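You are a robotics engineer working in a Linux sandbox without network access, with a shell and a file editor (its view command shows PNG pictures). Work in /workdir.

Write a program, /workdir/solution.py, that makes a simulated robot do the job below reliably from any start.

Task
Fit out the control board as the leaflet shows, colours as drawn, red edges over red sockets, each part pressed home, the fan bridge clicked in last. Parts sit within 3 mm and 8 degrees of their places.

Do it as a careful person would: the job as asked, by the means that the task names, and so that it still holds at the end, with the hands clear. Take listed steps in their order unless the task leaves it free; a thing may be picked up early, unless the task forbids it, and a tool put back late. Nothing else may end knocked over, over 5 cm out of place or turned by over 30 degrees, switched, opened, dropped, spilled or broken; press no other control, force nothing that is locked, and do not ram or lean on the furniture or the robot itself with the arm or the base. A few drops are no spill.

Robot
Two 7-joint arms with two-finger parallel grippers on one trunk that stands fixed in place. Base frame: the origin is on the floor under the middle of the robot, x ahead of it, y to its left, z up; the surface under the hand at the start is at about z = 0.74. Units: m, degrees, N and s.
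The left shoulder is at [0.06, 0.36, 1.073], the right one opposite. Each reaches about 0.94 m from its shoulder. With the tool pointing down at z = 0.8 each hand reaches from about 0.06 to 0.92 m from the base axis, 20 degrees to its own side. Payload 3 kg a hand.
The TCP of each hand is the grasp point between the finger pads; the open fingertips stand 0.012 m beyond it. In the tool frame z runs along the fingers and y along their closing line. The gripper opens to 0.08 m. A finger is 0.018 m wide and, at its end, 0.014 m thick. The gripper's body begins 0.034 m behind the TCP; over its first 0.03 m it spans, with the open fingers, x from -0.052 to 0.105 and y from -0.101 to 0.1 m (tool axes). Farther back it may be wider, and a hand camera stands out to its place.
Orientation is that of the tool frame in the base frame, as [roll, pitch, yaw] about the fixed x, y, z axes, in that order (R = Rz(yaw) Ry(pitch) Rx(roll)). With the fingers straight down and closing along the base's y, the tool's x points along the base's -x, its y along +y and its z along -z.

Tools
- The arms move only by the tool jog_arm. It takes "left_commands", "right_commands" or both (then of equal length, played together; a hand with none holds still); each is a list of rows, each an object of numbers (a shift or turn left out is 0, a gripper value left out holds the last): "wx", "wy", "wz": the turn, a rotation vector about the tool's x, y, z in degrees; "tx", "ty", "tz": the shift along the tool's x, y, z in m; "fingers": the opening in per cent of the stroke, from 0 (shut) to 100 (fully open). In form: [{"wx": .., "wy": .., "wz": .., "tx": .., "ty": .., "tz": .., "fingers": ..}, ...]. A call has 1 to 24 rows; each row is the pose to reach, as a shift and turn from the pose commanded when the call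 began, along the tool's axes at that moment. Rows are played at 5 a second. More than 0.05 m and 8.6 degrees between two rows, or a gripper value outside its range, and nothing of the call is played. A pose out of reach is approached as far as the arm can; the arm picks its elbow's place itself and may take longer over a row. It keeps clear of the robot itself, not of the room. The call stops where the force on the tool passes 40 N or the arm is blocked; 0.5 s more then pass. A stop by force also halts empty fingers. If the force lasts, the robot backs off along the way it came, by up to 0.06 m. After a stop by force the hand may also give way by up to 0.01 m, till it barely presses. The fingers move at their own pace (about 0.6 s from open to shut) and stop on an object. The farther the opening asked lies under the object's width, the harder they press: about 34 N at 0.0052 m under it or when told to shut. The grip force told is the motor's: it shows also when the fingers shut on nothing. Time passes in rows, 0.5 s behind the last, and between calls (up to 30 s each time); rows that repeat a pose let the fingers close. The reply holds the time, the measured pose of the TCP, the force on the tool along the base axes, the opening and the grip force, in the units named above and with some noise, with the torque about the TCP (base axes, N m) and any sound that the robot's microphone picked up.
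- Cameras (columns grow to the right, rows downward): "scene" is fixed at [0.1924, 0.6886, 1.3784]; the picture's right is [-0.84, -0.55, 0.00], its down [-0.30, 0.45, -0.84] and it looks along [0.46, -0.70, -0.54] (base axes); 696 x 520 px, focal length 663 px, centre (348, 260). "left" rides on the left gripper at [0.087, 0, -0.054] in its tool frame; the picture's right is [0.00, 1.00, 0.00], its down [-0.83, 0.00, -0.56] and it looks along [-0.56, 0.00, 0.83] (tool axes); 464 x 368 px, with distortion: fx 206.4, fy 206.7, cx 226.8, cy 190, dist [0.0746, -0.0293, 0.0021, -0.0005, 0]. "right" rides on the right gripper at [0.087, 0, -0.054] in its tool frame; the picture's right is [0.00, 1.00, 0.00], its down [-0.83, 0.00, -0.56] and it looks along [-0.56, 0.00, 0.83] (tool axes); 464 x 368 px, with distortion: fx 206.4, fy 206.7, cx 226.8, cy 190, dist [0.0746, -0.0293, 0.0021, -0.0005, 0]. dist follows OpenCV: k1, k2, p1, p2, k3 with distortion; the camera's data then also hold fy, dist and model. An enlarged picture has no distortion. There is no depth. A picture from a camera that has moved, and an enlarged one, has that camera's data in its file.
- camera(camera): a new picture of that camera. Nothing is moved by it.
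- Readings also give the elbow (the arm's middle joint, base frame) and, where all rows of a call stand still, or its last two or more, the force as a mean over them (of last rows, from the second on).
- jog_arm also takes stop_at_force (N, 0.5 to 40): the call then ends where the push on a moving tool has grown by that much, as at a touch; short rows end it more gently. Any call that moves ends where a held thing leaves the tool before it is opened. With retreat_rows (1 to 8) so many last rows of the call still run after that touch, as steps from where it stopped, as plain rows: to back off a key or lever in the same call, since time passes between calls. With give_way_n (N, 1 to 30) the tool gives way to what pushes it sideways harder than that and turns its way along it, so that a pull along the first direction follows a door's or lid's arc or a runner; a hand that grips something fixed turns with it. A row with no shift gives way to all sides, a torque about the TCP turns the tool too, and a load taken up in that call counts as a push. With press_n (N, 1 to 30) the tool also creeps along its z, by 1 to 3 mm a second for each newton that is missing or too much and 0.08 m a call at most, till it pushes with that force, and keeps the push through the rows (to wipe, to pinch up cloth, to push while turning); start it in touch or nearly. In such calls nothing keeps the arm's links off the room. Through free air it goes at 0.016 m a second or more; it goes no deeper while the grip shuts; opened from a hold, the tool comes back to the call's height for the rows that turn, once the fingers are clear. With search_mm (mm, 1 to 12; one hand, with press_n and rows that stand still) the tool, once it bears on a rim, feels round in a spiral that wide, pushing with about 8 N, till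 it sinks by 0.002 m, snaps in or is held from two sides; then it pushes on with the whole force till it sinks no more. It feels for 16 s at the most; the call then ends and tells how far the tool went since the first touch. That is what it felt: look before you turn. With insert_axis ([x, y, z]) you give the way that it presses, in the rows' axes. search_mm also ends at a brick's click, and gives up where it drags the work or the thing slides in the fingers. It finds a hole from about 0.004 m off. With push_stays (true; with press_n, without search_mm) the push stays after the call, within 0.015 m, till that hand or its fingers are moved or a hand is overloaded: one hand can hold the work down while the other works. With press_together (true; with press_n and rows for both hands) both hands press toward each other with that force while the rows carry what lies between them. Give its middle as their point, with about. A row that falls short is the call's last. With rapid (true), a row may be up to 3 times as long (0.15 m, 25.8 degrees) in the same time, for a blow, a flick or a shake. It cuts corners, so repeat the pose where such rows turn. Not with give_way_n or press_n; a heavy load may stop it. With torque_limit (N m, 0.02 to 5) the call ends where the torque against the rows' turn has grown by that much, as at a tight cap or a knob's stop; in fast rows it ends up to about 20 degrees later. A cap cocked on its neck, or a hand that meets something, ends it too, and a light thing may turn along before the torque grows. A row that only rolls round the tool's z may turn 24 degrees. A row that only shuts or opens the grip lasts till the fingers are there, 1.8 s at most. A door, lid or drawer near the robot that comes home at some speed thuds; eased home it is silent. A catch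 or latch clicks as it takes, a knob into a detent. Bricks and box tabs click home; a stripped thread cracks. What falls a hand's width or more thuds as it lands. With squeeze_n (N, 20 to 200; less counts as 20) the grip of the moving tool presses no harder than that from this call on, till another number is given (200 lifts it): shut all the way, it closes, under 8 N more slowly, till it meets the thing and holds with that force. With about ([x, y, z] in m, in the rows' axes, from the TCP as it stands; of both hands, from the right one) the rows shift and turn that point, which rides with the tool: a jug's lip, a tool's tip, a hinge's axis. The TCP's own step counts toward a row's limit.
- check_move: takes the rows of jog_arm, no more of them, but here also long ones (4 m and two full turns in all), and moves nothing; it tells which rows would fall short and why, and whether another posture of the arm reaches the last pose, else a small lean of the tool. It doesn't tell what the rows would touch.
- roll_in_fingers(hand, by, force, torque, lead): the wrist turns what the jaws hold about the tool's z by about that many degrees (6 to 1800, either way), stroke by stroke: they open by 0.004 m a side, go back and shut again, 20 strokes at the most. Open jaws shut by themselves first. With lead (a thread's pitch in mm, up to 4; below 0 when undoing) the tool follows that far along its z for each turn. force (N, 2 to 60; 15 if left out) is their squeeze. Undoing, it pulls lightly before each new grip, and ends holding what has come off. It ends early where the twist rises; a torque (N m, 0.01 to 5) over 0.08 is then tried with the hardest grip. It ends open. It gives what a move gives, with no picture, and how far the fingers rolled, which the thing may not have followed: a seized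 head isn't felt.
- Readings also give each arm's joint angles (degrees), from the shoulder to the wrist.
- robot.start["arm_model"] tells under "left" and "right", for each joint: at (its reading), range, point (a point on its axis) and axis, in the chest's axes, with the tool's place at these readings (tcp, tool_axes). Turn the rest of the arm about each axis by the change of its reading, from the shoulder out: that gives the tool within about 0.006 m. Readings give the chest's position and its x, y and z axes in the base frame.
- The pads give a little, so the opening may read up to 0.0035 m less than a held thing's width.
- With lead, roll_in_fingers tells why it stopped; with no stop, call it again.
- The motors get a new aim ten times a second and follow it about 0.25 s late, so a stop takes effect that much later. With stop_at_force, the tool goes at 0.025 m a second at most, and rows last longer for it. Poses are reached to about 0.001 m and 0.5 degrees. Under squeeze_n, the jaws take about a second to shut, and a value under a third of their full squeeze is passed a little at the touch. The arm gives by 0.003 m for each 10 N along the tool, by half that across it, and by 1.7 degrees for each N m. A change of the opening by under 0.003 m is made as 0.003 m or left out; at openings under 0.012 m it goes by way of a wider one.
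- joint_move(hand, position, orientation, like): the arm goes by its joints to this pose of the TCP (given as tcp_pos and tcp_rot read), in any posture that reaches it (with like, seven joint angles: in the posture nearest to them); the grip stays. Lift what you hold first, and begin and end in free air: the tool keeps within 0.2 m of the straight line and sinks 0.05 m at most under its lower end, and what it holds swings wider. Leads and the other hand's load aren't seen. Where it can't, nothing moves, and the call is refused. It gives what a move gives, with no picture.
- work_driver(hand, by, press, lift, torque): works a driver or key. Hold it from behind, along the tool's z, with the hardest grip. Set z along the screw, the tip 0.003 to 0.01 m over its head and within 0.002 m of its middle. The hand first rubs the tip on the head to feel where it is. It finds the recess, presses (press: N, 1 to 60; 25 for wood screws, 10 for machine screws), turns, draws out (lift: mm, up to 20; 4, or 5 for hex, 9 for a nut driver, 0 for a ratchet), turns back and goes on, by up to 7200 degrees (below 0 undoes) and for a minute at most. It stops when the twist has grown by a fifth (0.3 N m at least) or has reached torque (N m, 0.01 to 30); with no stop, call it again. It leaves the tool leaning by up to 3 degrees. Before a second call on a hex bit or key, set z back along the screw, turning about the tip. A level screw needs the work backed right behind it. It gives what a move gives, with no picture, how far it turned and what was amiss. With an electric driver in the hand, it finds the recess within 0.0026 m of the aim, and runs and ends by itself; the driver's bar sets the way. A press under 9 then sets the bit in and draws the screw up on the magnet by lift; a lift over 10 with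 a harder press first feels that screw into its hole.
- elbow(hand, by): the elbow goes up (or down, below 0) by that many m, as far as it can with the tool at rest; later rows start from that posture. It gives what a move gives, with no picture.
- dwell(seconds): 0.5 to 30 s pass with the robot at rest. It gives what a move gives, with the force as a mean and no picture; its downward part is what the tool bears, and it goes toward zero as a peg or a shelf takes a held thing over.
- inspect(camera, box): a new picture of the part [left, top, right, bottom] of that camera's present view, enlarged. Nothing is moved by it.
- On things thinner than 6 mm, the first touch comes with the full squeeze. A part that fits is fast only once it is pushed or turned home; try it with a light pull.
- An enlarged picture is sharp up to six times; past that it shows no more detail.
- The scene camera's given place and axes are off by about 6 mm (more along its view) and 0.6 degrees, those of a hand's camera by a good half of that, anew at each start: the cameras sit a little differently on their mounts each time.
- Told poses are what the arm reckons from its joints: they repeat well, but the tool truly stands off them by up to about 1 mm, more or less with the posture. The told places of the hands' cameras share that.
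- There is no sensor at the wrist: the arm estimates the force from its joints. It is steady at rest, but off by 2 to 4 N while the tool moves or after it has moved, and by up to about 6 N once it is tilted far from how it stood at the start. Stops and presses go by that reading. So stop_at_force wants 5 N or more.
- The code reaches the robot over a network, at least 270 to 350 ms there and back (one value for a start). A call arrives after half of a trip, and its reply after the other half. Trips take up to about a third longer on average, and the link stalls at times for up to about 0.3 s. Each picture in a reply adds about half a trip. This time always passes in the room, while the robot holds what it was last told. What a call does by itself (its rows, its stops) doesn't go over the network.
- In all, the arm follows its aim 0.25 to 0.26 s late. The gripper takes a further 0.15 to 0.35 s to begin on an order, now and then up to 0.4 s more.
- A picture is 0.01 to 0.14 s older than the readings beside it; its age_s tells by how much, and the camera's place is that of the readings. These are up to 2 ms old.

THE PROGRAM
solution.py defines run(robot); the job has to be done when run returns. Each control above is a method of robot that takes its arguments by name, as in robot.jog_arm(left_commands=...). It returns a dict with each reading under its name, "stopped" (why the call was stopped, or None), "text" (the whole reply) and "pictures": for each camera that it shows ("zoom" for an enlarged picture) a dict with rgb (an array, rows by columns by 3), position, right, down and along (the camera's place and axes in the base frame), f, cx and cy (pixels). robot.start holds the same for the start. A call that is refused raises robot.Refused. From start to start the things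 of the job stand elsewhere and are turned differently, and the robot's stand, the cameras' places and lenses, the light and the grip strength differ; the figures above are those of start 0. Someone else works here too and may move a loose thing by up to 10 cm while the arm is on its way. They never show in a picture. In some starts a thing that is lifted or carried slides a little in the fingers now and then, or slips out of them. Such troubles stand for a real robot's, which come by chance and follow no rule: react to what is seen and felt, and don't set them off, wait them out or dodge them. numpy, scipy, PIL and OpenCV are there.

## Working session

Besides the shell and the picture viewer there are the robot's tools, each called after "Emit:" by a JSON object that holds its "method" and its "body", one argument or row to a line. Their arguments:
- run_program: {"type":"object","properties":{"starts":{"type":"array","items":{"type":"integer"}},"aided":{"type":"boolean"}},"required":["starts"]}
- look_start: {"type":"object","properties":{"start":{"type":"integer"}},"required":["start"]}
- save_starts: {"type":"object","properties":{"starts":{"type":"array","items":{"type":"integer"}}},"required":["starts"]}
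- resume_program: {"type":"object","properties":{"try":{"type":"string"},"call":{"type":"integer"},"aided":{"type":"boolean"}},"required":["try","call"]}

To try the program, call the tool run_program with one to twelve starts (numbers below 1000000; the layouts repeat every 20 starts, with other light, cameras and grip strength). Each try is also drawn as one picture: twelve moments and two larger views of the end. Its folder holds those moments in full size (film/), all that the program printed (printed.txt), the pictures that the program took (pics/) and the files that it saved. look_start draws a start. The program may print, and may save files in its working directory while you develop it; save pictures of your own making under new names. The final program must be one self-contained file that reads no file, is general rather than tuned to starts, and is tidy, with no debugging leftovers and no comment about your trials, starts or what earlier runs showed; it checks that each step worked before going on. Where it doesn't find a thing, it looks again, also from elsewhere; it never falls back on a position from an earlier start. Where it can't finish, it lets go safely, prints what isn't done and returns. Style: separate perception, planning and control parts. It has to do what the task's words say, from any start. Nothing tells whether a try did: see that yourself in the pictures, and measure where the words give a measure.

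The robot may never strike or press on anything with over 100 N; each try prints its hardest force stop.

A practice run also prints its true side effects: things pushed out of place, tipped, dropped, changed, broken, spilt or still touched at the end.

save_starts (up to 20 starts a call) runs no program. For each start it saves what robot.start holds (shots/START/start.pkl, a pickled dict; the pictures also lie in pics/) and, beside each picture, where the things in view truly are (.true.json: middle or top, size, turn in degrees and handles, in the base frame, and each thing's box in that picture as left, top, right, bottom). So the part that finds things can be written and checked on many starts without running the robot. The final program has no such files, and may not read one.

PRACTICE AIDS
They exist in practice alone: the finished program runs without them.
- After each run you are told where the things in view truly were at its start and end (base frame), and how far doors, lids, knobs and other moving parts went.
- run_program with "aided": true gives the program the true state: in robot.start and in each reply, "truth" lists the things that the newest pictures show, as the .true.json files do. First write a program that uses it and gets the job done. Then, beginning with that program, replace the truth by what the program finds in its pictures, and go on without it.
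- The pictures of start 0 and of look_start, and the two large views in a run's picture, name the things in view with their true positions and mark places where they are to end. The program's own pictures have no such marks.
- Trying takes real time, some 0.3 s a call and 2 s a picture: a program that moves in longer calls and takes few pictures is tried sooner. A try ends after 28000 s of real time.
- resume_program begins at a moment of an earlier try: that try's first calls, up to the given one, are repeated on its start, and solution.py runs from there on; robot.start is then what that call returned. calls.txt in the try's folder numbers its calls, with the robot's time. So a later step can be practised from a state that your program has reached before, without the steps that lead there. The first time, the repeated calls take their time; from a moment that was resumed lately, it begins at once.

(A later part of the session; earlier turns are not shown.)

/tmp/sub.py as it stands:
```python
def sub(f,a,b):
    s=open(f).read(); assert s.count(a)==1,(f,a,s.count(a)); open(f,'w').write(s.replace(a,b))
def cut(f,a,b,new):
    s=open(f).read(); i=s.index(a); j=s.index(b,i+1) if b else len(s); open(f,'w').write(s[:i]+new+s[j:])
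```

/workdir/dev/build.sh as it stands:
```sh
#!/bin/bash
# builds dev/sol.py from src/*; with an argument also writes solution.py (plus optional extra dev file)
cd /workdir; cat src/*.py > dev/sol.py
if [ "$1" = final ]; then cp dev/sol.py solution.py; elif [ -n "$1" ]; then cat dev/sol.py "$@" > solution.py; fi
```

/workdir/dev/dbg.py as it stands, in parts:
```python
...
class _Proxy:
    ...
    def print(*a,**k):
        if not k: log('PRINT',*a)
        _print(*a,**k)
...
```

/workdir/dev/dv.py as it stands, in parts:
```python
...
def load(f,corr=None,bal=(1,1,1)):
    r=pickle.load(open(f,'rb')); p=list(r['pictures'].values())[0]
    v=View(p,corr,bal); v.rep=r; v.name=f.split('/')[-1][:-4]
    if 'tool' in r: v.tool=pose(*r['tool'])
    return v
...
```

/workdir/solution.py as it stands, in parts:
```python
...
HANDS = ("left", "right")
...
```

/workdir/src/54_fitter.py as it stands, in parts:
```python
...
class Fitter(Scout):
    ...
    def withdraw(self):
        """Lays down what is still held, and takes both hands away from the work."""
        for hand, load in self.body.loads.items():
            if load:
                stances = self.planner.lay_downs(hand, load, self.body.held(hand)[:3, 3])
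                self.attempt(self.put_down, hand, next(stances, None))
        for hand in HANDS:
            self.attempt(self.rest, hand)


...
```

```bash
cd /workdir; python - <<'E'
import sys; sys.path.insert(0,'/tmp')
from sub import *
f='src/54_fitter.py'
sub(f,'''        for hand, load in self.body.loads.items():
            if load:
                stances''','''        for hand in HANDS * 3:
            if load := self.body.loads[hand]:
                stances''')
E
dev/build.sh final; python -c "import ast;ast.parse(open('solution.py').read())"; cp solution.py dev/final_v2.py; tail -32 solution.py
```

```text
            undone = [(kind, socket) for kind, socket in steps if socket not in self.scene.seated]
            if undone:
                self.fit(*undone[0])
            if self.body.popped:
                self.check_seated()

    def withdraw(self):
        """Lays down what is still held, and takes both hands away from the work."""
        for hand in HANDS * 3:
            if load := self.body.loads[hand]:
                stances = self.planner.lay_downs(hand, load, self.body.held(hand)[:3, 3])
                self.attempt(self.put_down, hand, next(stances, None))
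        for hand in HANDS:
            self.attempt(self.rest, hand)


# ======================================================================================
# The job
# ======================================================================================

def run(robot):
    fitter = Fitter(robot)
    try:
        fitter.find_board()
        for hand in HANDS:
            fitter.calibrate(hand)
        fitter.fit_out()
    except Trouble as trouble:
        print(f"Stopped: {trouble}")
    fitter.withdraw()
    undone = [kind.name for kind in besides(fitter.scene.seated.values())]
    print(f"Not fitted: {', '.join(undone)}" if undone else "All parts are fitted.")
```

Emit:
{"method": "run_program", "body": {
  "starts": [400,401,402,403,404,405,406,407,408,409,410,411],
  "aided": false
}}

```text
start 400: the program ran to its end; ended at 1449 s after 662 calls; force stops 1, the hardest at 40 N; side effects: none; picture: runs/047_start400/film.png
truly, at the start (base frame, m): stepper driver middle [0.81, 0.308, 0.749], turned 140.0 degrees; terminal plug middle [0.711, 0.244, 0.751], turned 55.0 degrees; relay middle [0.71, 0.125, 0.762], turned -131.0 degrees; stepper driver middle [0.508, 0.162, 0.749], turned -142.0 degrees; terminal plug middle [0.538, -0.042, 0.747], turned -77.0 degrees; stepper driver middle [0.587, 0.025, 0.749], turned -85.0 degrees; blade fuse middle [0.57, -0.216, 0.756], turned -86.0 degrees; stepper driver middle [0.738, -0.17, 0.752], turned -94.0 degrees; firmware stick middle [0.578, -0.319, 0.766], turned -86.0 degrees; radio module middle [0.674, -0.393, 0.75], turned -67.0 degrees; blade fuse middle [0.63, -0.263, 0.756], turned -86.0 degrees; fan bridge middle [0.808, -0.375, 0.763], turned -89.0 degrees; parts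 holder middle [0.665, 0.168, 0.746], turned -88.0 degrees; parts holder middle [0.602, -0.265, 0.748], turned -86.0 degrees; leaflet middle [0.889, -0.022, 0.873], turned -95.0 degrees
truly, at the end (base frame, m): stepper driver middle [0.725, -0.066, 0.771], turned -90.0 degrees; terminal plug middle [0.633, -0.012, 0.77], turned -90.0 degrees; relay middle [0.683, 0.012, 0.775], turned 90.0 degrees; stepper driver middle [0.725, -0.002, 0.771], turned -90.0 degrees; terminal plug middle [0.633, 0.026, 0.77], turned -90.0 degrees; stepper driver middle [0.725, -0.034, 0.771], turned -90.0 degrees; blade fuse middle [0.636, -0.091, 0.77], turned -89.0 degrees; stepper driver middle [0.725, -0.098, 0.771], turned -90.0 degrees; firmware stick middle [0.655, -0.131, 0.781], turned -90.0 degrees; radio module middle [0.681, -0.09, 0.769], turned -90.0 degrees; blade fuse middle [0.636, -0.053, 0.77], turned -90.0 degrees; fan bridge middle [0.725, -0.05, 0.781], turned -90.0 degrees; parts holder middle [0.602, -0.265, 0.748], turned -86.0 degrees
Trouble: the gold stepper driver has shifted in the fingers.
Trouble: the relay is stuck in its holder.
Trouble: the relay slipped out of the fingers.
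Trouble: the terminal plug has shifted in the fingers.
All parts are fitted.

start 401: the program ran to its end; ended at 1091 s after 552 calls; force stops 0; side effects: none; picture: runs/047_start401/film.png
truly, at the start (base frame, m): stepper driver middle [0.334, 0.055, 0.749], turned 124.0 degrees; terminal plug middle [0.618, 0.159, 0.747], turned -36.0 degrees; relay middle [0.689, 0.341, 0.748], turned 33.0 degrees; stepper driver middle [0.475, 0.177, 0.753], turned 169.0 degrees; terminal plug middle [0.417, -0.044, 0.747], turned -38.0 degrees; stepper driver middle [0.641, 0.104, 0.749], turned -106.0 degrees; blade fuse middle [0.369, -0.25, 0.756], turned -67.0 degrees; stepper driver middle [0.409, -0.136, 0.749], turned -156.0 degrees; firmware stick middle [0.411, -0.345, 0.766], turned -67.0 degrees; radio module middle [0.46, -0.338, 0.754], turned -67.0 degrees; blade fuse middle [0.441, -0.275, 0.756], turned -67.0 degrees; fan bridge middle [0.746, -0.241, 0.763], turned 159.0 degrees; parts holder middle [0.416, -0.286, 0.748], turned -67.0 degrees; parts holder middle [0.503, 0.202, 0.746], turned -94.0 degrees; leaflet middle [0.779, 0.061, 0.873], turned -89.0 degrees
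truly, at the end (base frame, m): stepper driver middle [0.575, -0.066, 0.771], turned -90.0 degrees; terminal plug middle [0.483, -0.012, 0.77], turned -90.0 degrees; relay middle [0.533, 0.012, 0.775], turned 90.0 degrees; stepper driver middle [0.575, -0.034, 0.771], turned -90.0 degrees; terminal plug middle [0.483, 0.026, 0.77], turned -90.0 degrees; stepper driver middle [0.575, -0.098, 0.771], turned -90.0 degrees; blade fuse middle [0.486, -0.092, 0.77], turned -90.0 degrees; stepper driver middle [0.575, -0.002, 0.771], turned -90.0 degrees; firmware stick middle [0.505, -0.131, 0.78], turned -90.0 degrees; radio module middle [0.531, -0.09, 0.769], turned -90.0 degrees; blade fuse middle [0.486, -0.053, 0.77], turned -90.0 degrees; fan bridge middle [0.575, -0.05, 0.781], turned -90.0 degrees; parts holder middle [0.415, -0.286, 0.748], turned -67.0 degrees; parts holder middle [0.503, 0.202, 0.746], turned -94.0 degrees
All parts are fitted.

start 402: the program ran to its end; ended at 1078 s after 532 calls; force stops 0; side effects: none; picture: runs/047_start402/film.png
truly, at the start (base frame, m): stepper driver middle [0.474, 0.074, 0.749], turned -102.0 degrees; terminal plug middle [0.717, 0.179, 0.747], turned -19.0 degrees; relay middle [0.472, -0.133, 0.748], turned 44.0 degrees; stepper driver middle [0.738, 0.04, 0.749], turned -114.0 degrees; terminal plug middle [0.765, 0.158, 0.747], turned 42.0 degrees; stepper driver middle [0.762, -0.16, 0.749], turned -42.0 degrees; blade fuse middle [0.55, -0.359, 0.756], turned -118.0 degrees; stepper driver middle [0.565, -0.474, 0.753], turned 130.0 degrees; firmware stick middle [0.502, -0.45, 0.766], turned -118.0 degrees; radio module middle [0.604, -0.029, 0.753], turned -132.0 degrees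; blade fuse middle [0.575, -0.431, 0.756], turned -118.0 degrees; fan bridge middle [0.762, -0.45, 0.763], turned 82.0 degrees; parts holder middle [0.615, 0.085, 0.746], turned -90.0 degrees; leaflet middle [0.903, -0.117, 0.873], turned -87.0 degrees; parts holder middle [0.551, -0.418, 0.748], turned -118.0 degrees
truly, at the end (base frame, m): stepper driver middle [0.675, -0.166, 0.771], turned -90.0 degrees; terminal plug middle [0.583, -0.074, 0.77], turned -90.0 degrees; relay middle [0.633, -0.088, 0.775], turned 90.0 degrees; stepper driver middle [0.675, -0.198, 0.771], turned -90.0 degrees; terminal plug middle [0.583, -0.112, 0.77], turned -90.0 degrees; stepper driver middle [0.675, -0.134, 0.771], turned -90.0 degrees; blade fuse middle [0.586, -0.192, 0.77], turned -90.0 degrees; stepper driver middle [0.675, -0.102, 0.771], turned -90.0 degrees; firmware stick middle [0.605, -0.231, 0.781], turned -90.0 degrees; radio module middle [0.631, -0.19, 0.769], turned -90.0 degrees; blade fuse middle [0.586, -0.154, 0.77], turned -90.0 degrees; fan bridge middle [0.675, -0.15, 0.781], turned 90.0 degrees; parts holder middle [0.551, -0.417, 0.748], turned -118.0 degrees
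Trouble: the relay has shifted in the fingers.
All parts are fitted.

start 403: the program ran to its end; ended at 1143 s after 571 calls; force stops 0; side effects: none; picture: runs/047_start403/film.png
truly, at the start (base frame, m): stepper driver middle [0.72, -0.076, 0.752], turned 0.0 degrees; terminal plug middle [0.482, -0.118, 0.747], turned 91.0 degrees; relay middle [0.468, -0.074, 0.748], turned 85.0 degrees; stepper driver middle [0.745, 0.242, 0.749], turned -51.0 degrees; terminal plug middle [0.746, 0.06, 0.747], turned 68.0 degrees; stepper driver middle [0.468, -0.025, 0.749], turned 62.0 degrees; blade fuse middle [0.583, -0.283, 0.756], turned -96.0 degrees; stepper driver middle [0.49, -0.377, 0.749], turned -49.0 degrees; firmware stick middle [0.573, -0.386, 0.766], turned -96.0 degrees; radio module middle [0.583, -0.46, 0.75], turned 64.0 degrees; blade fuse middle [0.634, -0.34, 0.756], turned -96.0 degrees; fan bridge middle [0.727, -0.413, 0.763], turned 82.0 degrees; parts holder middle [0.606, -0.337, 0.748], turned -96.0 degrees; parts holder middle [0.615, 0.185, 0.746], turned -90.0 degrees; leaflet middle [0.886, 0.039, 0.873], turned -89.0 degrees
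truly, at the end (base frame, m): stepper driver middle [0.675, -0.066, 0.771], turned -90.0 degrees; terminal plug middle [0.583, -0.012, 0.77], turned -90.0 degrees; relay middle [0.634, 0.012, 0.775], turned 90.0 degrees; stepper driver middle [0.675, -0.098, 0.771], turned -90.0 degrees; terminal plug middle [0.583, 0.026, 0.77], turned -90.0 degrees; stepper driver middle [0.675, -0.034, 0.771], turned -90.0 degrees; blade fuse middle [0.586, -0.092, 0.77], turned -90.0 degrees; stepper driver middle [0.675, -0.002, 0.771], turned -90.0 degrees; firmware stick middle [0.605, -0.131, 0.78], turned -90.0 degrees; radio module middle [0.631, -0.09, 0.769], turned -90.0 degrees; blade fuse middle [0.586, -0.054, 0.77], turned -89.0 degrees; fan bridge middle [0.675, -0.05, 0.781], turned 90.0 degrees; parts holder middle [0.606, -0.337, 0.748], turned -96.0 degrees; parts holder middle [0.615, 0.185, 0.746], turned -90.0 degrees; folded teal t-shirt middle [0.643, 0.638, 0.769], turned -89.0 degrees
Trouble: the blue stepper driver has shifted in the fingers.
Trouble: the terminal plug slipped out of the fingers.
All parts are fitted.

start 404: the program ran to its end; ended at 1044 s after 506 calls; force stops 0; side effects: none; picture: runs/047_start404/film.png
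truly, at the start (base frame, m): stepper driver middle [0.369, 0.056, 0.749], turned -60.0 degrees; terminal plug middle [0.373, -0.151, 0.747], turned -54.0 degrees; relay middle [0.29, -0.156, 0.748], turned -21.0 degrees; stepper driver middle [0.317, 0.094, 0.749], turned 5.0 degrees; terminal plug middle [0.465, 0.082, 0.747], turned -140.0 degrees; stepper driver middle [0.344, 0.287, 0.749], turned 101.0 degrees; stepper driver middle [0.274, -0.075, 0.749], turned -155.0 degrees; firmware stick middle [0.351, -0.352, 0.766], turned -80.0 degrees; radio module middle [0.376, -0.067, 0.75], turned 114.0 degrees; fan bridge middle [0.496, -0.304, 0.763], turned -94.0 degrees; parts holder middle [0.465, 0.185, 0.746], turned -90.0 degrees; parts holder middle [0.369, -0.296, 0.748], turned -80.0 degrees; leaflet middle [0.714, -0.104, 0.873], turned -90.0 degrees
truly, at the end (base frame, m): stepper driver middle [0.525, -0.066, 0.771], turned -90.0 degrees; terminal plug middle [0.433, 0.026, 0.77], turned -89.0 degrees; relay middle [0.483, 0.012, 0.775], turned 90.0 degrees; stepper driver middle [0.525, -0.002, 0.771], turned -90.0 degrees; terminal plug middle [0.433, -0.012, 0.77], turned -90.0 degrees; stepper driver middle [0.525, -0.098, 0.771], turned -90.0 degrees; blade fuse middle [0.436, -0.092, 0.77], turned -90.0 degrees; stepper driver middle [0.525, -0.034, 0.771], turned -90.0 degrees; firmware stick middle [0.455, -0.131, 0.781], turned -90.0 degrees; radio module middle [0.481, -0.09, 0.769], turned -90.0 degrees; blade fuse middle [0.436, -0.054, 0.77], turned -90.0 degrees; fan bridge middle [0.525, -0.05, 0.781], turned -90.0 degrees; parts holder middle [0.369, -0.296, 0.748], turned -80.0 degrees; folded teal t-shirt middle [0.493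, 0.638, 0.769], turned -89.0 degrees; parts holder middle [0.465, 0.185, 0.746], turned -90.0 degrees
Trouble: the terminal plug has shifted in the fingers.
All parts are fitted.

start 405: the program ran to its end; ended at 1117 s after 528 calls; force stops 0; side effects: none; picture: runs/047_start405/film.png
truly, at the start (base frame, m): stepper driver middle [0.442, 0.191, 0.749], turned 51.0 degrees; terminal plug middle [0.751, 0.215, 0.747], turned 9.0 degrees; relay middle [0.67, 0.294, 0.748], turned -7.0 degrees; stepper driver middle [0.509, 0.07, 0.751], turned 90.0 degrees; terminal plug middle [0.446, 0.135, 0.747], turned 81.0 degrees; stepper driver middle [0.449, 0.312, 0.749], turned 159.0 degrees; blade fuse middle [0.46, -0.192, 0.756], turned -115.0 degrees; stepper driver middle [0.387, 0.035, 0.749], turned 143.0 degrees; firmware stick middle [0.416, -0.286, 0.766], turned -115.0 degrees; radio module middle [0.681, -0.025, 0.75], turned -78.0 degrees; blade fuse middle [0.488, -0.263, 0.756], turned -115.0 degrees; fan bridge middle [0.683, -0.35, 0.763], turned 140.0 degrees; parts holder middle [0.565, 0.185, 0.746], turned -90.0 degrees; parts holder middle [0.463, -0.251, 0.748], turned -115.0 degrees; leaflet middle [0.83, -0.041, 0.873], turned -96.0 degrees
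truly, at the end (base frame, m): stepper driver middle [0.625, -0.066, 0.771], turned -90.0 degrees; terminal plug middle [0.533, 0.026, 0.77], turned -90.0 degrees; relay middle [0.583, 0.012, 0.775], turned 90.0 degrees; stepper driver middle [0.625, -0.002, 0.771], turned -90.0 degrees; terminal plug middle [0.533, -0.012, 0.77], turned -90.0 degrees; stepper driver middle [0.625, -0.098, 0.771], turned -90.0 degrees; blade fuse middle [0.536, -0.092, 0.77], turned -90.0 degrees; stepper driver middle [0.625, -0.034, 0.771], turned -90.0 degrees; firmware stick middle [0.555, -0.131, 0.781], turned -89.0 degrees; radio module middle [0.581, -0.09, 0.769], turned -90.0 degrees; blade fuse middle [0.536, -0.053, 0.77], turned -90.0 degrees; fan bridge middle [0.625, -0.05, 0.781], turned -90.0 degrees; parts holder middle [0.463, -0.251, 0.748], turned -115.0 degrees; parts holder middle [0.565, 0.185, 0.746], turned -90.0 degrees; folded teal t-shirt middle [0.594, 0.638, 0.769], turned -89.0 degrees; folded teal t-shirt middle [0.601, 0.641, 0.749], turned -91.0 degrees
Trouble: the blue stepper driver did not click home.
Trouble: the blue stepper driver did not click home.
Trouble: the blue stepper driver did not click home.
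All parts are fitted.

start 406: the program ran to its end; ended at 1155 s after 555 calls; force stops 0; side effects: none; picture: runs/047_start406/film.png
truly, at the start (base frame, m): stepper driver middle [0.588, 0.158, 0.751], turned 91.0 degrees; terminal plug middle [0.653, 0.048, 0.747], turned -28.0 degrees; relay middle [0.436, -0.15, 0.748], turned 91.0 degrees; stepper driver middle [0.655, 0.163, 0.749], turned 24.0 degrees; terminal plug middle [0.467, -0.103, 0.747], turned -126.0 degrees; stepper driver middle [0.681, -0.125, 0.749], turned -120.0 degrees; blade fuse middle [0.492, -0.354, 0.756], turned -94.0 degrees; stepper driver middle [0.417, -0.242, 0.749], turned -38.0 degrees; firmware stick middle [0.485, -0.458, 0.766], turned -94.0 degrees; radio module middle [0.399, -0.403, 0.75], turned -128.0 degrees; blade fuse middle [0.545, -0.41, 0.756], turned -94.0 degrees; fan bridge middle [0.645, -0.435, 0.763], turned -100.0 degrees; parts holder middle [0.533, 0.069, 0.746], turned -89.0 degrees; parts holder middle [0.517, -0.408, 0.748], turned -94.0 degrees
truly, at the end (base frame, m): stepper driver middle [0.625, -0.166, 0.771], turned -90.0 degrees; terminal plug middle [0.533, -0.074, 0.77], turned -90.0 degrees; relay middle [0.583, -0.088, 0.775], turned 90.0 degrees; stepper driver middle [0.625, -0.102, 0.771], turned -90.0 degrees; terminal plug middle [0.533, -0.112, 0.77], turned -90.0 degrees; stepper driver middle [0.625, -0.198, 0.771], turned -90.0 degrees; blade fuse middle [0.536, -0.192, 0.77], turned -90.0 degrees; stepper driver middle [0.625, -0.134, 0.771], turned -90.0 degrees; firmware stick middle [0.555, -0.231, 0.78], turned -90.0 degrees; radio module middle [0.581, -0.19, 0.769], turned -90.0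 degrees; blade fuse middle [0.536, -0.154, 0.77], turned -89.0 degrees; fan bridge middle [0.625, -0.15, 0.781], turned -90.0 degrees; parts holder middle [0.516, -0.408, 0.748], turned -94.0 degrees; folded teal t-shirt middle [0.593, 0.538, 0.769], turned -89.0 degrees; folded teal t-shirt middle [0.6, 0.541, 0.749], turned -91.0 degrees
Trouble: the gold stepper driver has shifted in the fingers.
Trouble: the relay has shifted in the fingers.
Trouble: the terminal plug did not click home.
Trouble: the fan bridge does not show where it was.
All parts are fitted.

start 407: the program ran to its end; ended at 1053 s after 531 calls; force stops 0; side effects: none; picture: runs/047_start407/film.png
truly, at the start (base frame, m): stepper driver middle [0.527, 0.196, 0.749], turned -75.0 degrees; terminal plug middle [0.384, -0.222, 0.747], turned -173.0 degrees; relay middle [0.325, -0.187, 0.748], turned -135.0 degrees; stepper driver middle [0.351, -0.092, 0.749], turned 167.0 degrees; terminal plug middle [0.604, 0.111, 0.747], turned -56.0 degrees; stepper driver middle [0.351, -0.023, 0.749], turned -101.0 degrees; blade fuse middle [0.387, -0.333, 0.756], turned -90.0 degrees; stepper driver middle [0.476, -0.47, 0.749], turned 5.0 degrees; firmware stick middle [0.387, -0.437, 0.766], turned -90.0 degrees; radio module middle [0.342, -0.258, 0.75], turned 104.0 degrees; blade fuse middle [0.443, -0.385, 0.756], turned -90.0 degrees; fan bridge middle [0.541, -0.352, 0.763], turned 82.0 degrees; parts holder middle [0.415, -0.385, 0.748], turned -90.0 degrees; parts holder middle [0.465, 0.085, 0.746], turned -90.0 degrees; leaflet middle [0.743, -0.172, 0.873], turned -77.0 degrees
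truly, at the end (base frame, m): stepper driver middle [0.525, -0.166, 0.771], turned -90.0 degrees; terminal plug middle [0.433, -0.074, 0.77], turned -89.0 degrees; relay middle [0.483, -0.088, 0.775], turned 90.0 degrees; stepper driver middle [0.525, -0.198, 0.771], turned -90.0 degrees; terminal plug middle [0.433, -0.112, 0.77], turned -90.0 degrees; stepper driver middle [0.525, -0.102, 0.771], turned -89.0 degrees; blade fuse middle [0.436, -0.192, 0.77], turned -89.0 degrees; stepper driver middle [0.525, -0.134, 0.771], turned -90.0 degrees; firmware stick middle [0.455, -0.231, 0.78], turned 90.0 degrees; radio module middle [0.481, -0.19, 0.769], turned -90.0 degrees; blade fuse middle [0.436, -0.154, 0.77], turned -90.0 degrees; fan bridge middle [0.525, -0.15, 0.781], turned 90.0 degrees; parts holder middle [0.415, -0.385, 0.748], turned -90.0 degrees; parts holder middle [0.465, 0.085, 0.746], turned -90.0 degrees
Trouble: the blue stepper driver did not click home.
Trouble: the radio module did not click home.
All parts are fitted.

start 408: the program ran to its end; ended at 1192 s after 586 calls; force stops 0; side effects: none; picture: runs/047_start408/film.png
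truly, at the start (base frame, m): stepper driver middle [0.385, 0.13, 0.749], turned 4.0 degrees; terminal plug middle [0.658, 0.157, 0.747], turned -19.0 degrees; relay middle [0.443, -0.015, 0.748], turned 160.0 degrees; stepper driver middle [0.473, 0.04, 0.749], turned 10.0 degrees; terminal plug middle [0.709, 0.257, 0.747], turned -177.0 degrees; stepper driver middle [0.462, 0.164, 0.749], turned 150.0 degrees; blade fuse middle [0.401, -0.211, 0.756], turned -75.0 degrees; stepper driver middle [0.567, -0.478, 0.749], turned 165.0 degrees; firmware stick middle [0.428, -0.312, 0.766], turned -75.0 degrees; radio module middle [0.436, -0.13, 0.75], turned 163.0 degrees; blade fuse middle [0.468, -0.247, 0.756], turned -75.0 degrees; fan bridge middle [0.692, -0.382, 0.763], turned 2.0 degrees; parts holder middle [0.441, -0.255, 0.748], turned -75.0 degrees; parts holder middle [0.565, 0.185, 0.746], turned -90.0 degrees; leaflet middle [0.805, -0.06, 0.873], turned -83.0 degrees
truly, at the end (base frame, m): stepper driver middle [0.625, -0.066, 0.771], turned -90.0 degrees; terminal plug middle [0.533, -0.012, 0.77], turned -90.0 degrees; relay middle [0.583, 0.012, 0.775], turned 90.0 degrees; stepper driver middle [0.625, -0.034, 0.771], turned -90.0 degrees; terminal plug middle [0.533, 0.026, 0.77], turned -90.0 degrees; stepper driver middle [0.625, -0.098, 0.771], turned -90.0 degrees; blade fuse middle [0.536, -0.092, 0.77], turned -89.0 degrees; stepper driver middle [0.625, -0.002, 0.771], turned -90.0 degrees; firmware stick middle [0.555, -0.131, 0.78], turned -90.0 degrees; radio module middle [0.581, -0.09, 0.769], turned -91.0 degrees; blade fuse middle [0.536, -0.054, 0.77], turned -90.0 degrees; fan bridge middle [0.625, -0.05, 0.781], turned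 90.0 degrees; parts holder middle [0.441, -0.254, 0.748], turned -75.0 degrees; parts holder middle [0.565, 0.185, 0.746], turned -90.0 degrees; folded teal t-shirt middle [0.594, 0.638, 0.769], turned -89.0 degrees; folded teal t-shirt middle [0.601, 0.641, 0.749], turned -91.0 degrees
Trouble: the terminal plug slipped out of the fingers.
All parts are fitted.

start 409: the program ran to its end; ended at 1181 s after 537 calls; force stops 0; side effects: none; picture: runs/047_start409/film.png
truly, at the start (base frame, m): stepper driver middle [0.767, 0.1, 0.749], turned 51.0 degrees; terminal plug middle [0.609, 0.098, 0.749], turned 85.0 degrees; relay middle [0.507, -0.144, 0.748], turned 92.0 degrees; stepper driver middle [0.481, 0.21, 0.749], turned 147.0 degrees; terminal plug middle [0.667, 0.205, 0.751], turned 70.0 degrees; stepper driver middle [0.548, -0.03, 0.749], turned -166.0 degrees; blade fuse middle [0.63, -0.283, 0.756], turned -90.0 degrees; stepper driver middle [0.684, -0.212, 0.749], turned -52.0 degrees; firmware stick middle [0.63, -0.387, 0.766], turned -90.0 degrees; radio module middle [0.696, 0.121, 0.75], turned 160.0 degrees; blade fuse middle [0.686, -0.336, 0.756], turned -90.0 degrees; fan bridge middle [0.846, -0.269, 0.763], turned -1.0 degrees; parts holder middle [0.605, 0.186, 0.746], turned -101.0 degrees; parts holder middle [0.658, -0.336, 0.748], turned -90.0 degrees
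truly, at the end (base frame, m): stepper driver middle [0.725, -0.066, 0.771], turned -90.0 degrees; terminal plug middle [0.633, -0.012, 0.77], turned -90.0 degrees; relay middle [0.683, 0.012, 0.775], turned 90.0 degrees; stepper driver middle [0.725, -0.098, 0.771], turned -90.0 degrees; terminal plug middle [0.633, 0.026, 0.77], turned -90.0 degrees; stepper driver middle [0.725, -0.034, 0.771], turned -90.0 degrees; blade fuse middle [0.636, -0.092, 0.77], turned -89.0 degrees; stepper driver middle [0.725, -0.002, 0.771], turned -90.0 degrees; firmware stick middle [0.655, -0.131, 0.781], turned -90.0 degrees; radio module middle [0.681, -0.09, 0.769], turned -90.0 degrees; blade fuse middle [0.636, -0.054, 0.77], turned -89.0 degrees; fan bridge middle [0.725, -0.05, 0.781], turned 90.0 degrees; parts holder middle [0.658, -0.336, 0.748], turned -90.0 degrees; parts holder middle [0.605, 0.186, 0.746], turned -101.0 degrees
Trouble: the blue stepper driver has shifted in the fingers.
Trouble: the blue stepper driver has shifted in the fingers.
Trouble: the gold stepper driver has shifted in the fingers.
All parts are fitted.

start 410: the program ran to its end; ended at 1139 s after 526 calls; force stops 0; side effects: none; picture: runs/047_start410/film.png
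truly, at the start (base frame, m): stepper driver middle [0.705, 0.16, 0.749], turned 5.0 degrees; terminal plug middle [0.548, 0.234, 0.747], turned -22.0 degrees; relay middle [0.551, 0.174, 0.752], turned 148.0 degrees; stepper driver middle [0.401, 0.014, 0.749], turned -106.0 degrees; terminal plug middle [0.454, 0.005, 0.747], turned 105.0 degrees; stepper driver middle [0.458, 0.198, 0.749], turned -144.0 degrees; blade fuse middle [0.42, -0.29, 0.756], turned -73.0 degrees; stepper driver middle [0.451, -0.196, 0.749], turned -148.0 degrees; firmware stick middle [0.45, -0.389, 0.766], turned -73.0 degrees; radio module middle [0.436, -0.138, 0.75], turned 12.0 degrees; blade fuse middle [0.489, -0.323, 0.756], turned -73.0 degrees; fan bridge middle [0.675, -0.466, 0.763], turned 123.0 degrees; parts holder middle [0.552, 0.115, 0.746], turned -90.0 degrees; parts holder middle [0.462, -0.331, 0.748], turned -73.0 degrees; leaflet middle [0.823, -0.1, 0.873], turned -90.0 degrees; folded teal t-shirt middle [0.594, 0.588, 0.769], turned -89.0 degrees
truly, at the end (base frame, m): stepper driver middle [0.625, -0.116, 0.771], turned -90.0 degrees; terminal plug middle [0.533, -0.024, 0.77], turned -89.0 degrees; relay middle [0.583, -0.038, 0.775], turned -90.0 degrees; stepper driver middle [0.625, -0.084, 0.771], turned -90.0 degrees; terminal plug middle [0.533, -0.062, 0.77], turned -90.0 degrees; stepper driver middle [0.625, -0.052, 0.771], turned -90.0 degrees; blade fuse middle [0.536, -0.142, 0.77], turned -90.0 degrees; stepper driver middle [0.625, -0.148, 0.771], turned -90.0 degrees; firmware stick middle [0.555, -0.181, 0.78], turned -90.0 degrees; radio module middle [0.581, -0.14, 0.769], turned -90.0 degrees; blade fuse middle [0.536, -0.104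, 0.77], turned -90.0 degrees; fan bridge middle [0.625, -0.1, 0.781], turned -90.0 degrees; parts holder middle [0.462, -0.331, 0.748], turned -74.0 degrees; parts holder middle [0.552, 0.115, 0.746], turned -90.0 degrees
Trouble: the blue stepper driver did not click home.
Trouble: the blue stepper driver has shifted in the fingers.
All parts are fitted.

start 411: the program ran to its end; ended at 1170 s after 562 calls; force stops 0; side effects: none; picture: runs/047_start411/film.png
truly, at the start (base frame, m): stepper driver middle [0.523, -0.046, 0.749], turned -61.0 degrees; terminal plug middle [0.458, 0.047, 0.747], turned -138.0 degrees; relay middle [0.735, -0.004, 0.748], turned 178.0 degrees; stepper driver middle [0.592, 0.158, 0.753], turned 137.0 degrees; terminal plug middle [0.495, 0.147, 0.747], turned -142.0 degrees; stepper driver middle [0.657, 0.111, 0.749], turned -27.0 degrees; blade fuse middle [0.487, -0.199, 0.756], turned -112.0 degrees; stepper driver middle [0.636, -0.437, 0.749], turned -35.0 degrees; firmware stick middle [0.448, -0.295, 0.766], turned -112.0 degrees; radio module middle [0.488, -0.088, 0.75], turned -154.0 degrees; blade fuse middle [0.52, -0.268, 0.756], turned -112.0 degrees; fan bridge middle [0.656, -0.28, 0.763], turned -100.0 degrees; parts holder middle [0.636, 0.232, 0.746], turned -87.0 degrees; parts holder middle [0.494, -0.257, 0.748], turned -112.0 degrees; leaflet middle [0.873, -0.081, 0.873], turned -87.0 degrees
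truly, at the end (base frame, m): stepper driver middle [0.675, -0.066, 0.771], turned -90.0 degrees; terminal plug middle [0.583, 0.026, 0.77], turned -90.0 degrees; relay middle [0.633, 0.013, 0.775], turned 90.0 degrees; stepper driver middle [0.675, -0.098, 0.771], turned -90.0 degrees; terminal plug middle [0.583, -0.012, 0.77], turned -90.0 degrees; stepper driver middle [0.675, -0.034, 0.771], turned -90.0 degrees; blade fuse middle [0.586, -0.091, 0.77], turned -90.0 degrees; stepper driver middle [0.675, -0.002, 0.771], turned -90.0 degrees; firmware stick middle [0.605, -0.131, 0.781], turned -90.0 degrees; radio module middle [0.631, -0.09, 0.769], turned -90.0 degrees; blade fuse middle [0.586, -0.054, 0.77], turned -90.0 degrees; fan bridge middle [0.675, -0.05, 0.781], turned -90.0 degrees; parts holder middle [0.494, -0.257, 0.748], turned -112.0 degrees; parts holder middle [0.636, 0.232, 0.746], turned -87.0 degrees
Trouble: the gold stepper driver has shifted in the fingers.
Trouble: the gold stepper driver did not click home.
Trouble: the gold stepper driver did not click home.
Trouble: the relay has shifted in the fingers.
Trouble: the terminal plug did not click home.
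Trouble: the terminal plug did not click home.
All parts are fitted.
```

```bash
cd /workdir; grep -n "either_way" src/*.py; python - <<'E'
import json,glob
f=sorted(glob.glob('shots/0/pics/*.true.json')+glob.glob('start0/pics/*.json'))
print(f[:8])
for g in f:
    d=json.load(open(g))
    L=d if isinstance(d,list) else d.get('things',[])
    for t in L:
        if t['name'] in('firmware stick','relay','blade fuse','fan bridge','terminal plug'): print(g[-22:],json.dumps(t)[:420])
    if L: break
E
ls runs/047_start407/pics | tail -22 | tr '\n' ' '
```

```text
src/12_things.py:10:    either_way: bool
src/44_plan.py:110:        return [frame, frame @ HALF_TURN] if kind.either_way else [frame]
['shots/0/pics/000_left.true.json', 'shots/0/pics/000_right.true.json', 'shots/0/pics/000_scene.true.json', 'start0/pics/000_left.json', 'start0/pics/000_right.json', 'start0/pics/000_scene.json']
ics/000_left.true.json {"name": "terminal plug", "centre": [0.711, 0.244, 0.751], "size": [0.016, 0.014, 0.022], "yaw": 55.0, "tilt": 90, "foot_top_z": [0.744, 0.758], "box": [272, 169, 289, 183]}
ics/000_left.true.json {"name": "relay", "centre": [0.71, 0.125, 0.762], "size": [0.022, 0.016, 0.032], "yaw": -131.0, "tilt": 0, "foot_top_z": [0.746, 0.778], "box": [200, 170, 217, 190]}
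ics/000_left.true.json {"name": "terminal plug", "centre": [0.538, -0.042, 0.747], "size": [0.016, 0.014, 0.022], "yaw": -77.0, "tilt": 90, "foot_top_z": [0.74, 0.754], "box": [42, 33, 69, 59]}
ics/000_left.true.json {"name": "blade fuse", "centre": [0.57, -0.216, 0.756], "size": [0.019, 0.005, 0.019], "yaw": -86.0, "tilt": 0, "foot_top_z": [0.746, 0.765]}
ics/000_left.true.json {"name": "firmware stick", "centre": [0.578, -0.319, 0.766], "size": [0.017, 0.008, 0.041], "yaw": -86.0, "tilt": 0, "foot_top_z": [0.746, 0.787]}
ics/000_left.true.json {"name": "blade fuse", "centre": [0.63, -0.263, 0.756], "size": [0.019, 0.005, 0.019], "yaw": -86.0, "tilt": 0, "foot_top_z": [0.746, 0.765]}
ics/000_left.true.json {"name": "fan bridge", "centre": [0.808, -0.375, 0.763], "size": [0.168, 0.042, 0.046], "yaw": -89.0, "tilt": 0, "foot_top_z": [0.74, 0.786], "box": [-20, 214, -5, 239]}
546_zoom.json 546_zoom.png 548_zoom.json 548_zoom.png 550_zoom.json 550_zoom.png 554_zoom.json 554_zoom.png 555_right.json 555_right.png 562_zoom.json 562_zoom.png 565_right.json 565_right.png 571_right.json 571_right.png 577_right.json 577_right.png 578_right.json 578_right.png 585_right.json 585_right.png 
```

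```bash
cd /workdir; ls runs/003_start0 | grep -i "stick\|leaf" | tr '\n' ' '; ls runs/00[1-5]_start0 | grep -i "leaf" | tr '\n' ' '; ls v | grep -i "leaf\|stick" | tr '\n' ' '; cat dev/tile.py
```

```text
stick_4.pkl stick_45.pkl stick_45_zoom.png stick_4_zoom.png stick_94.pkl stick_94_zoom.png leaf.pkl leaf_left.png leafz.pkl leafz0.pkl leafz0_zoom.png leafz1.pkl leafz1_zoom.png leafz2.pkl leafz2_zoom.png leafz3.pkl leafz3_zoom.png leafz4.pkl leafz4_zoom.png leafz5.pkl leafz5_zoom.png leafz6.pkl leafz6_zoom.png leafz7.pkl leafz7_zoom.png leafz8.pkl leafz8_zoom.png leafz_zoom.png stick.png import sys,cv2,numpy as np
# tile.py out cols scale [rot] files...
out,cols,sc=sys.argv[1],int(sys.argv[2]),float(sys.argv[3]); fs=sys.argv[4:]
rot=False
if fs[0]=='rot': rot=True; fs=fs[1:]
ims=[cv2.imread(f) for f in fs]
if rot: ims=[i[::-1,::-1] for i in ims]
ims=[cv2.resize(i,None,fx=sc,fy=sc,interpolation=cv2.INTER_CUBIC if sc>=1 else cv2.INTER_AREA) for i in ims]
h=max(i.shape[0] for i in ims); w=max(i.shape[1] for i in ims)
W=np.zeros((h*((len(ims)+cols-1)//cols),w*cols,3),np.uint8)
for k,i in enumerate(ims):
    i=i.copy(); cv2.putText(i,fs[k].split('/')[-1][:-4],(3,12),0,0.4,(255,255,0),1)
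    W[k//cols*h:k//cols*h+i.shape[0],k%cols*w:k%cols*w+i.shape[1]]=i
cv2.imwrite(out,W)
```

```bash
cd /workdir; L=$(ls runs/00[1-5]_start0/leaf_left.png | head -1); D=$(dirname $L); python dev/tile.py v/st.png 3 0.9 rot runs/003_start0/stick_4_zoom.png runs/003_start0/stick_45_zoom.png runs/003_start0/stick_94_zoom.png $D/leafz6_zoom.png $D/leafz7_zoom.png $D/leafz8_zoom.png
```

```text
(no output)
```

View /workdir/v/st.png

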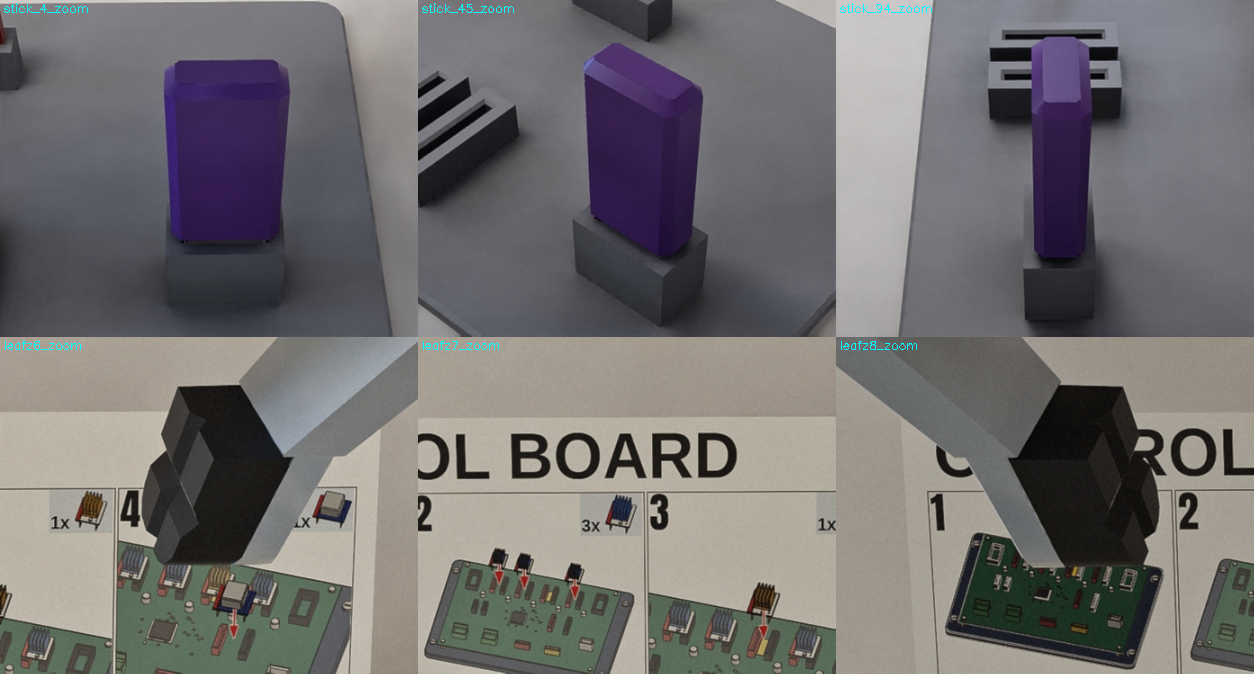

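```bash
cd /workdir; L=$(ls runs/00[1-5]_start0/leaf_left.png | head -1); D=$(dirname $L); python dev/tile.py v/st.png 3 0.9 rot $D/leafz0_zoom.png $D/leafz1_zoom.png $D/leafz2_zoom.png runs/047_start407/pics/550_zoom.png runs/047_start407/pics/554_zoom.png runs/047_start407/pics/562_zoom.png
```

```text
(no output)
```

View /workdir/v/st.png

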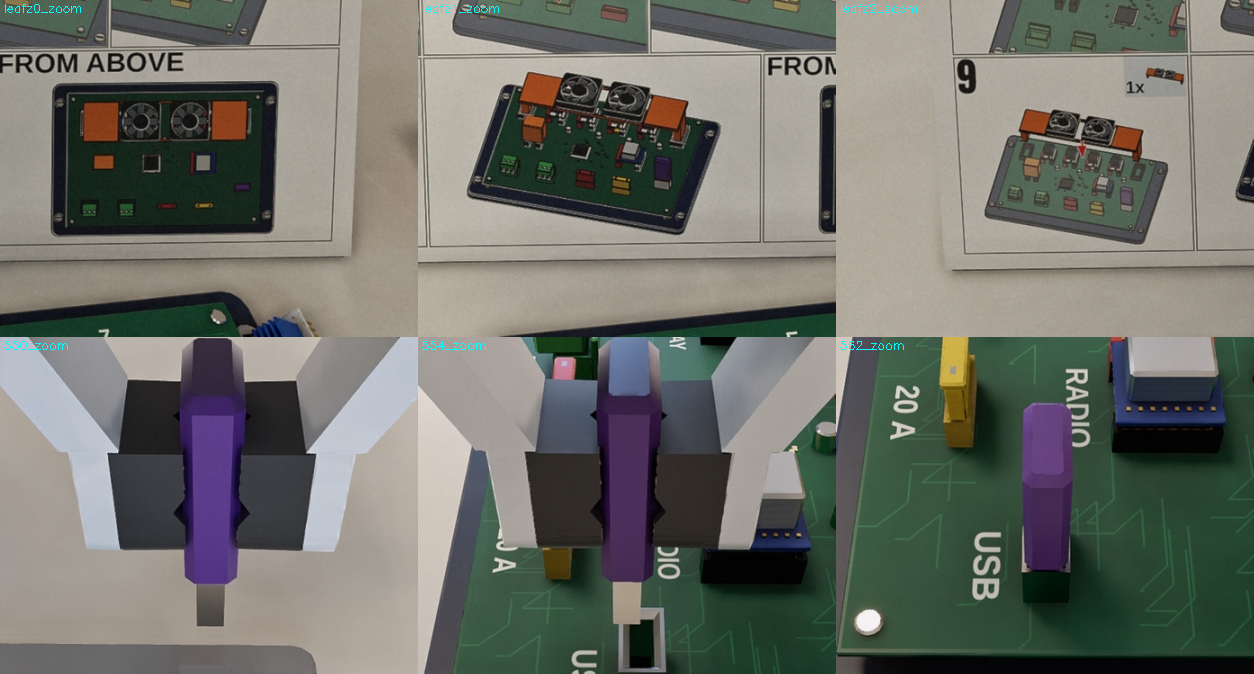

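```bash
cd /workdir; grep -v "^[0-9]* [0-9.]* s \(jog_arm\|joint_move\|inspect\|camera\)$" runs/047_start400/calls.txt | head; ls runs/047_start400 runs/047_start400/film; cat runs/047_start400/printed.txt; for r in 044_start340 044_start360 046_start380 039_start300 039_start320; do echo $r; grep -h "PICK blue\|PUSH blue\|40 N" runs/$r/log.txt | cut -c1-130; done
```

```text
runs/047_start400:
calls.txt
film
film.png
pics
printed.txt
solution.py

runs/047_start400/film:
00_0s.png
01_39s.png
02_78s.png
03_128s.png
04_204s.png
05_284s.png
06_482s.png
07_702s.png
08_951s.png
09_1111s.png
10_1301s.png
11_1449s.png
Trouble: the gold stepper driver has shifted in the fingers.
Trouble: the relay is stuck in its holder.
Trouble: the relay slipped out of the fingers.
Trouble: the terminal plug has shifted in the fingers.
All parts are fitted.
044_start340
 223.9 PICK blue stepper driver left w23.0 lean1 own105 m0.13 at [8.2 0.  3.1] close [ 0. -1.  0.]
 315.5 PUSH blue stepper driver left [-83. -30.   0.] lean0 m-1.99
 368.6 PICK blue stepper driver left w23.0 lean16 own90 m0.03 at [ 6.5  0.  -2.8] close [ 0. -1.  0.]
 511.9 PICK blue stepper driver right w22.7 lean22 own49 m-2.46 at [11.6 -4.4 12.6] close [-0.11 -0.93 -0.35]
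 542.5    play right {} ['stopped in row 2 (right hand): the force on the tool passed its limit at 40 N (the readings are from aft
 577.9 PICK blue stepper driver right w12.2 lean2 own0 m1.24 at [ 0.   0.  18.7] close [-1.  0.  0.]
044_start360
 211.4 PICK blue stepper driver left w23.0 lean1 own105 m0.13 at [8.2 0.  3.1] close [ 0. -1.  0.]
 302.8 PICK blue stepper driver left w12.8 lean1 own105 m-1.61 at [15.6  0.  14.8] close [ 0. -1.  0.]
 342.4 PICK blue stepper driver left w23.0 lean14 own120 m-0.15 at [ 8.8  0.  -6.5] close [0. 1. 0.]
 447.2 PUSH blue stepper driver right [ 22. -59.   0.] lean20 m-2.52
 486.9 PICK blue stepper driver right w22.9 lean22 own50 m-2.74 at [11.7 -4.2 12.6] close [-0.11 -0.94 -0.33]
 579.2 PICK blue stepper driver left w18.8 lean21 own90 m0.06 at [ 0.   6.5 -2.8] close [1. 0. 0.]
046_start380
 208.5 PICK blue stepper driver left w23.0 lean1 own105 m0.13 at [8.2 0.  3.1] close [ 0. -1.  0.]
 296.3 PICK blue stepper driver left w12.8 lean1 own105 m-1.70 at [15.6  0.  14.8] close [ 0. -1.  0.]
 337.2 PICK blue stepper driver left w23.0 lean14 own120 m-0.15 at [ 8.8  0.  -6.5] close [0. 1. 0.]
 479.4 PICK blue stepper driver right w22.8 lean22 own50 m-2.51 at [11.6 -4.4 12.6] close [-0.11 -0.93 -0.35]
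 543.8 PICK blue stepper driver right w12.2 lean2 own0 m1.24 at [ 0.   0.  18.7] close [-1.  0.  0.]
039_start300
 218.2 PICK blue stepper driver left w23.0 lean1 own105 m0.13 at [8.2 0.  3.1] close [ 0. -1.  0.]
 312.5 PICK blue stepper driver left w12.8 lean1 own105 m-1.58 at [15.6  0.  14.8] close [ 0. -1.  0.]
 355.5 PICK blue stepper driver left w23.0 lean14 own120 m-0.15 at [ 8.8  0.  -6.5] close [0. 1. 0.]
 478.3 PUSH blue stepper driver right [ 24. -64.   0.] lean20 m-2.54
 521.7 PUSH blue stepper driver right [  0. -38.   0.] lean20 m-2.87
 567.5 PICK blue stepper driver right w23.7 lean31 own40 m-2.75 at [10.1 -4.2 14.7] close [ 0.09 -0.89 -0.45]
 638.6 PICK blue stepper driver right w23.0 lean1 own105 m-1.48 at [11.1  0.   2.3] close [ 0. -1.  0.]
 703.8 PICK blue stepper driver left w23.0 lean29 own135 m-0.12 at [ 9.5  0.  -0.7] close [0. 1. 0.]
 753.6 PICK blue stepper driver left w23.0 lean1 own105 m0.14 at [8.2 0.  3.1] close [ 0. -1.  0.]
039_start320
 214.5 PICK blue stepper driver left w23.0 lean1 own105 m0.13 at [8.2 0.  3.1] close [ 0. -1.  0.]
 306.6 PICK blue stepper driver left w12.8 lean1 own105 m-1.61 at [15.6  0.  14.8] close [ 0. -1.  0.]
 348.5 PICK blue stepper driver left w23.0 lean14 own120 m-0.15 at [ 8.8  0.  -6.5] close [0. 1. 0.]
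 455.9 PUSH blue stepper driver right [ 22. -59.   0.] lean20 m-2.52
 499.8 PICK blue stepper driver right w22.9 lean22 own50 m-2.62 at [11.7 -4.2 12.6] close [-0.12 -0.94 -0.33]
 568.7 PICK blue stepper driver right w12.2 lean2 own0 m1.24 at [ 0.   0.  18.7] close [-1.  0.  0.]
```

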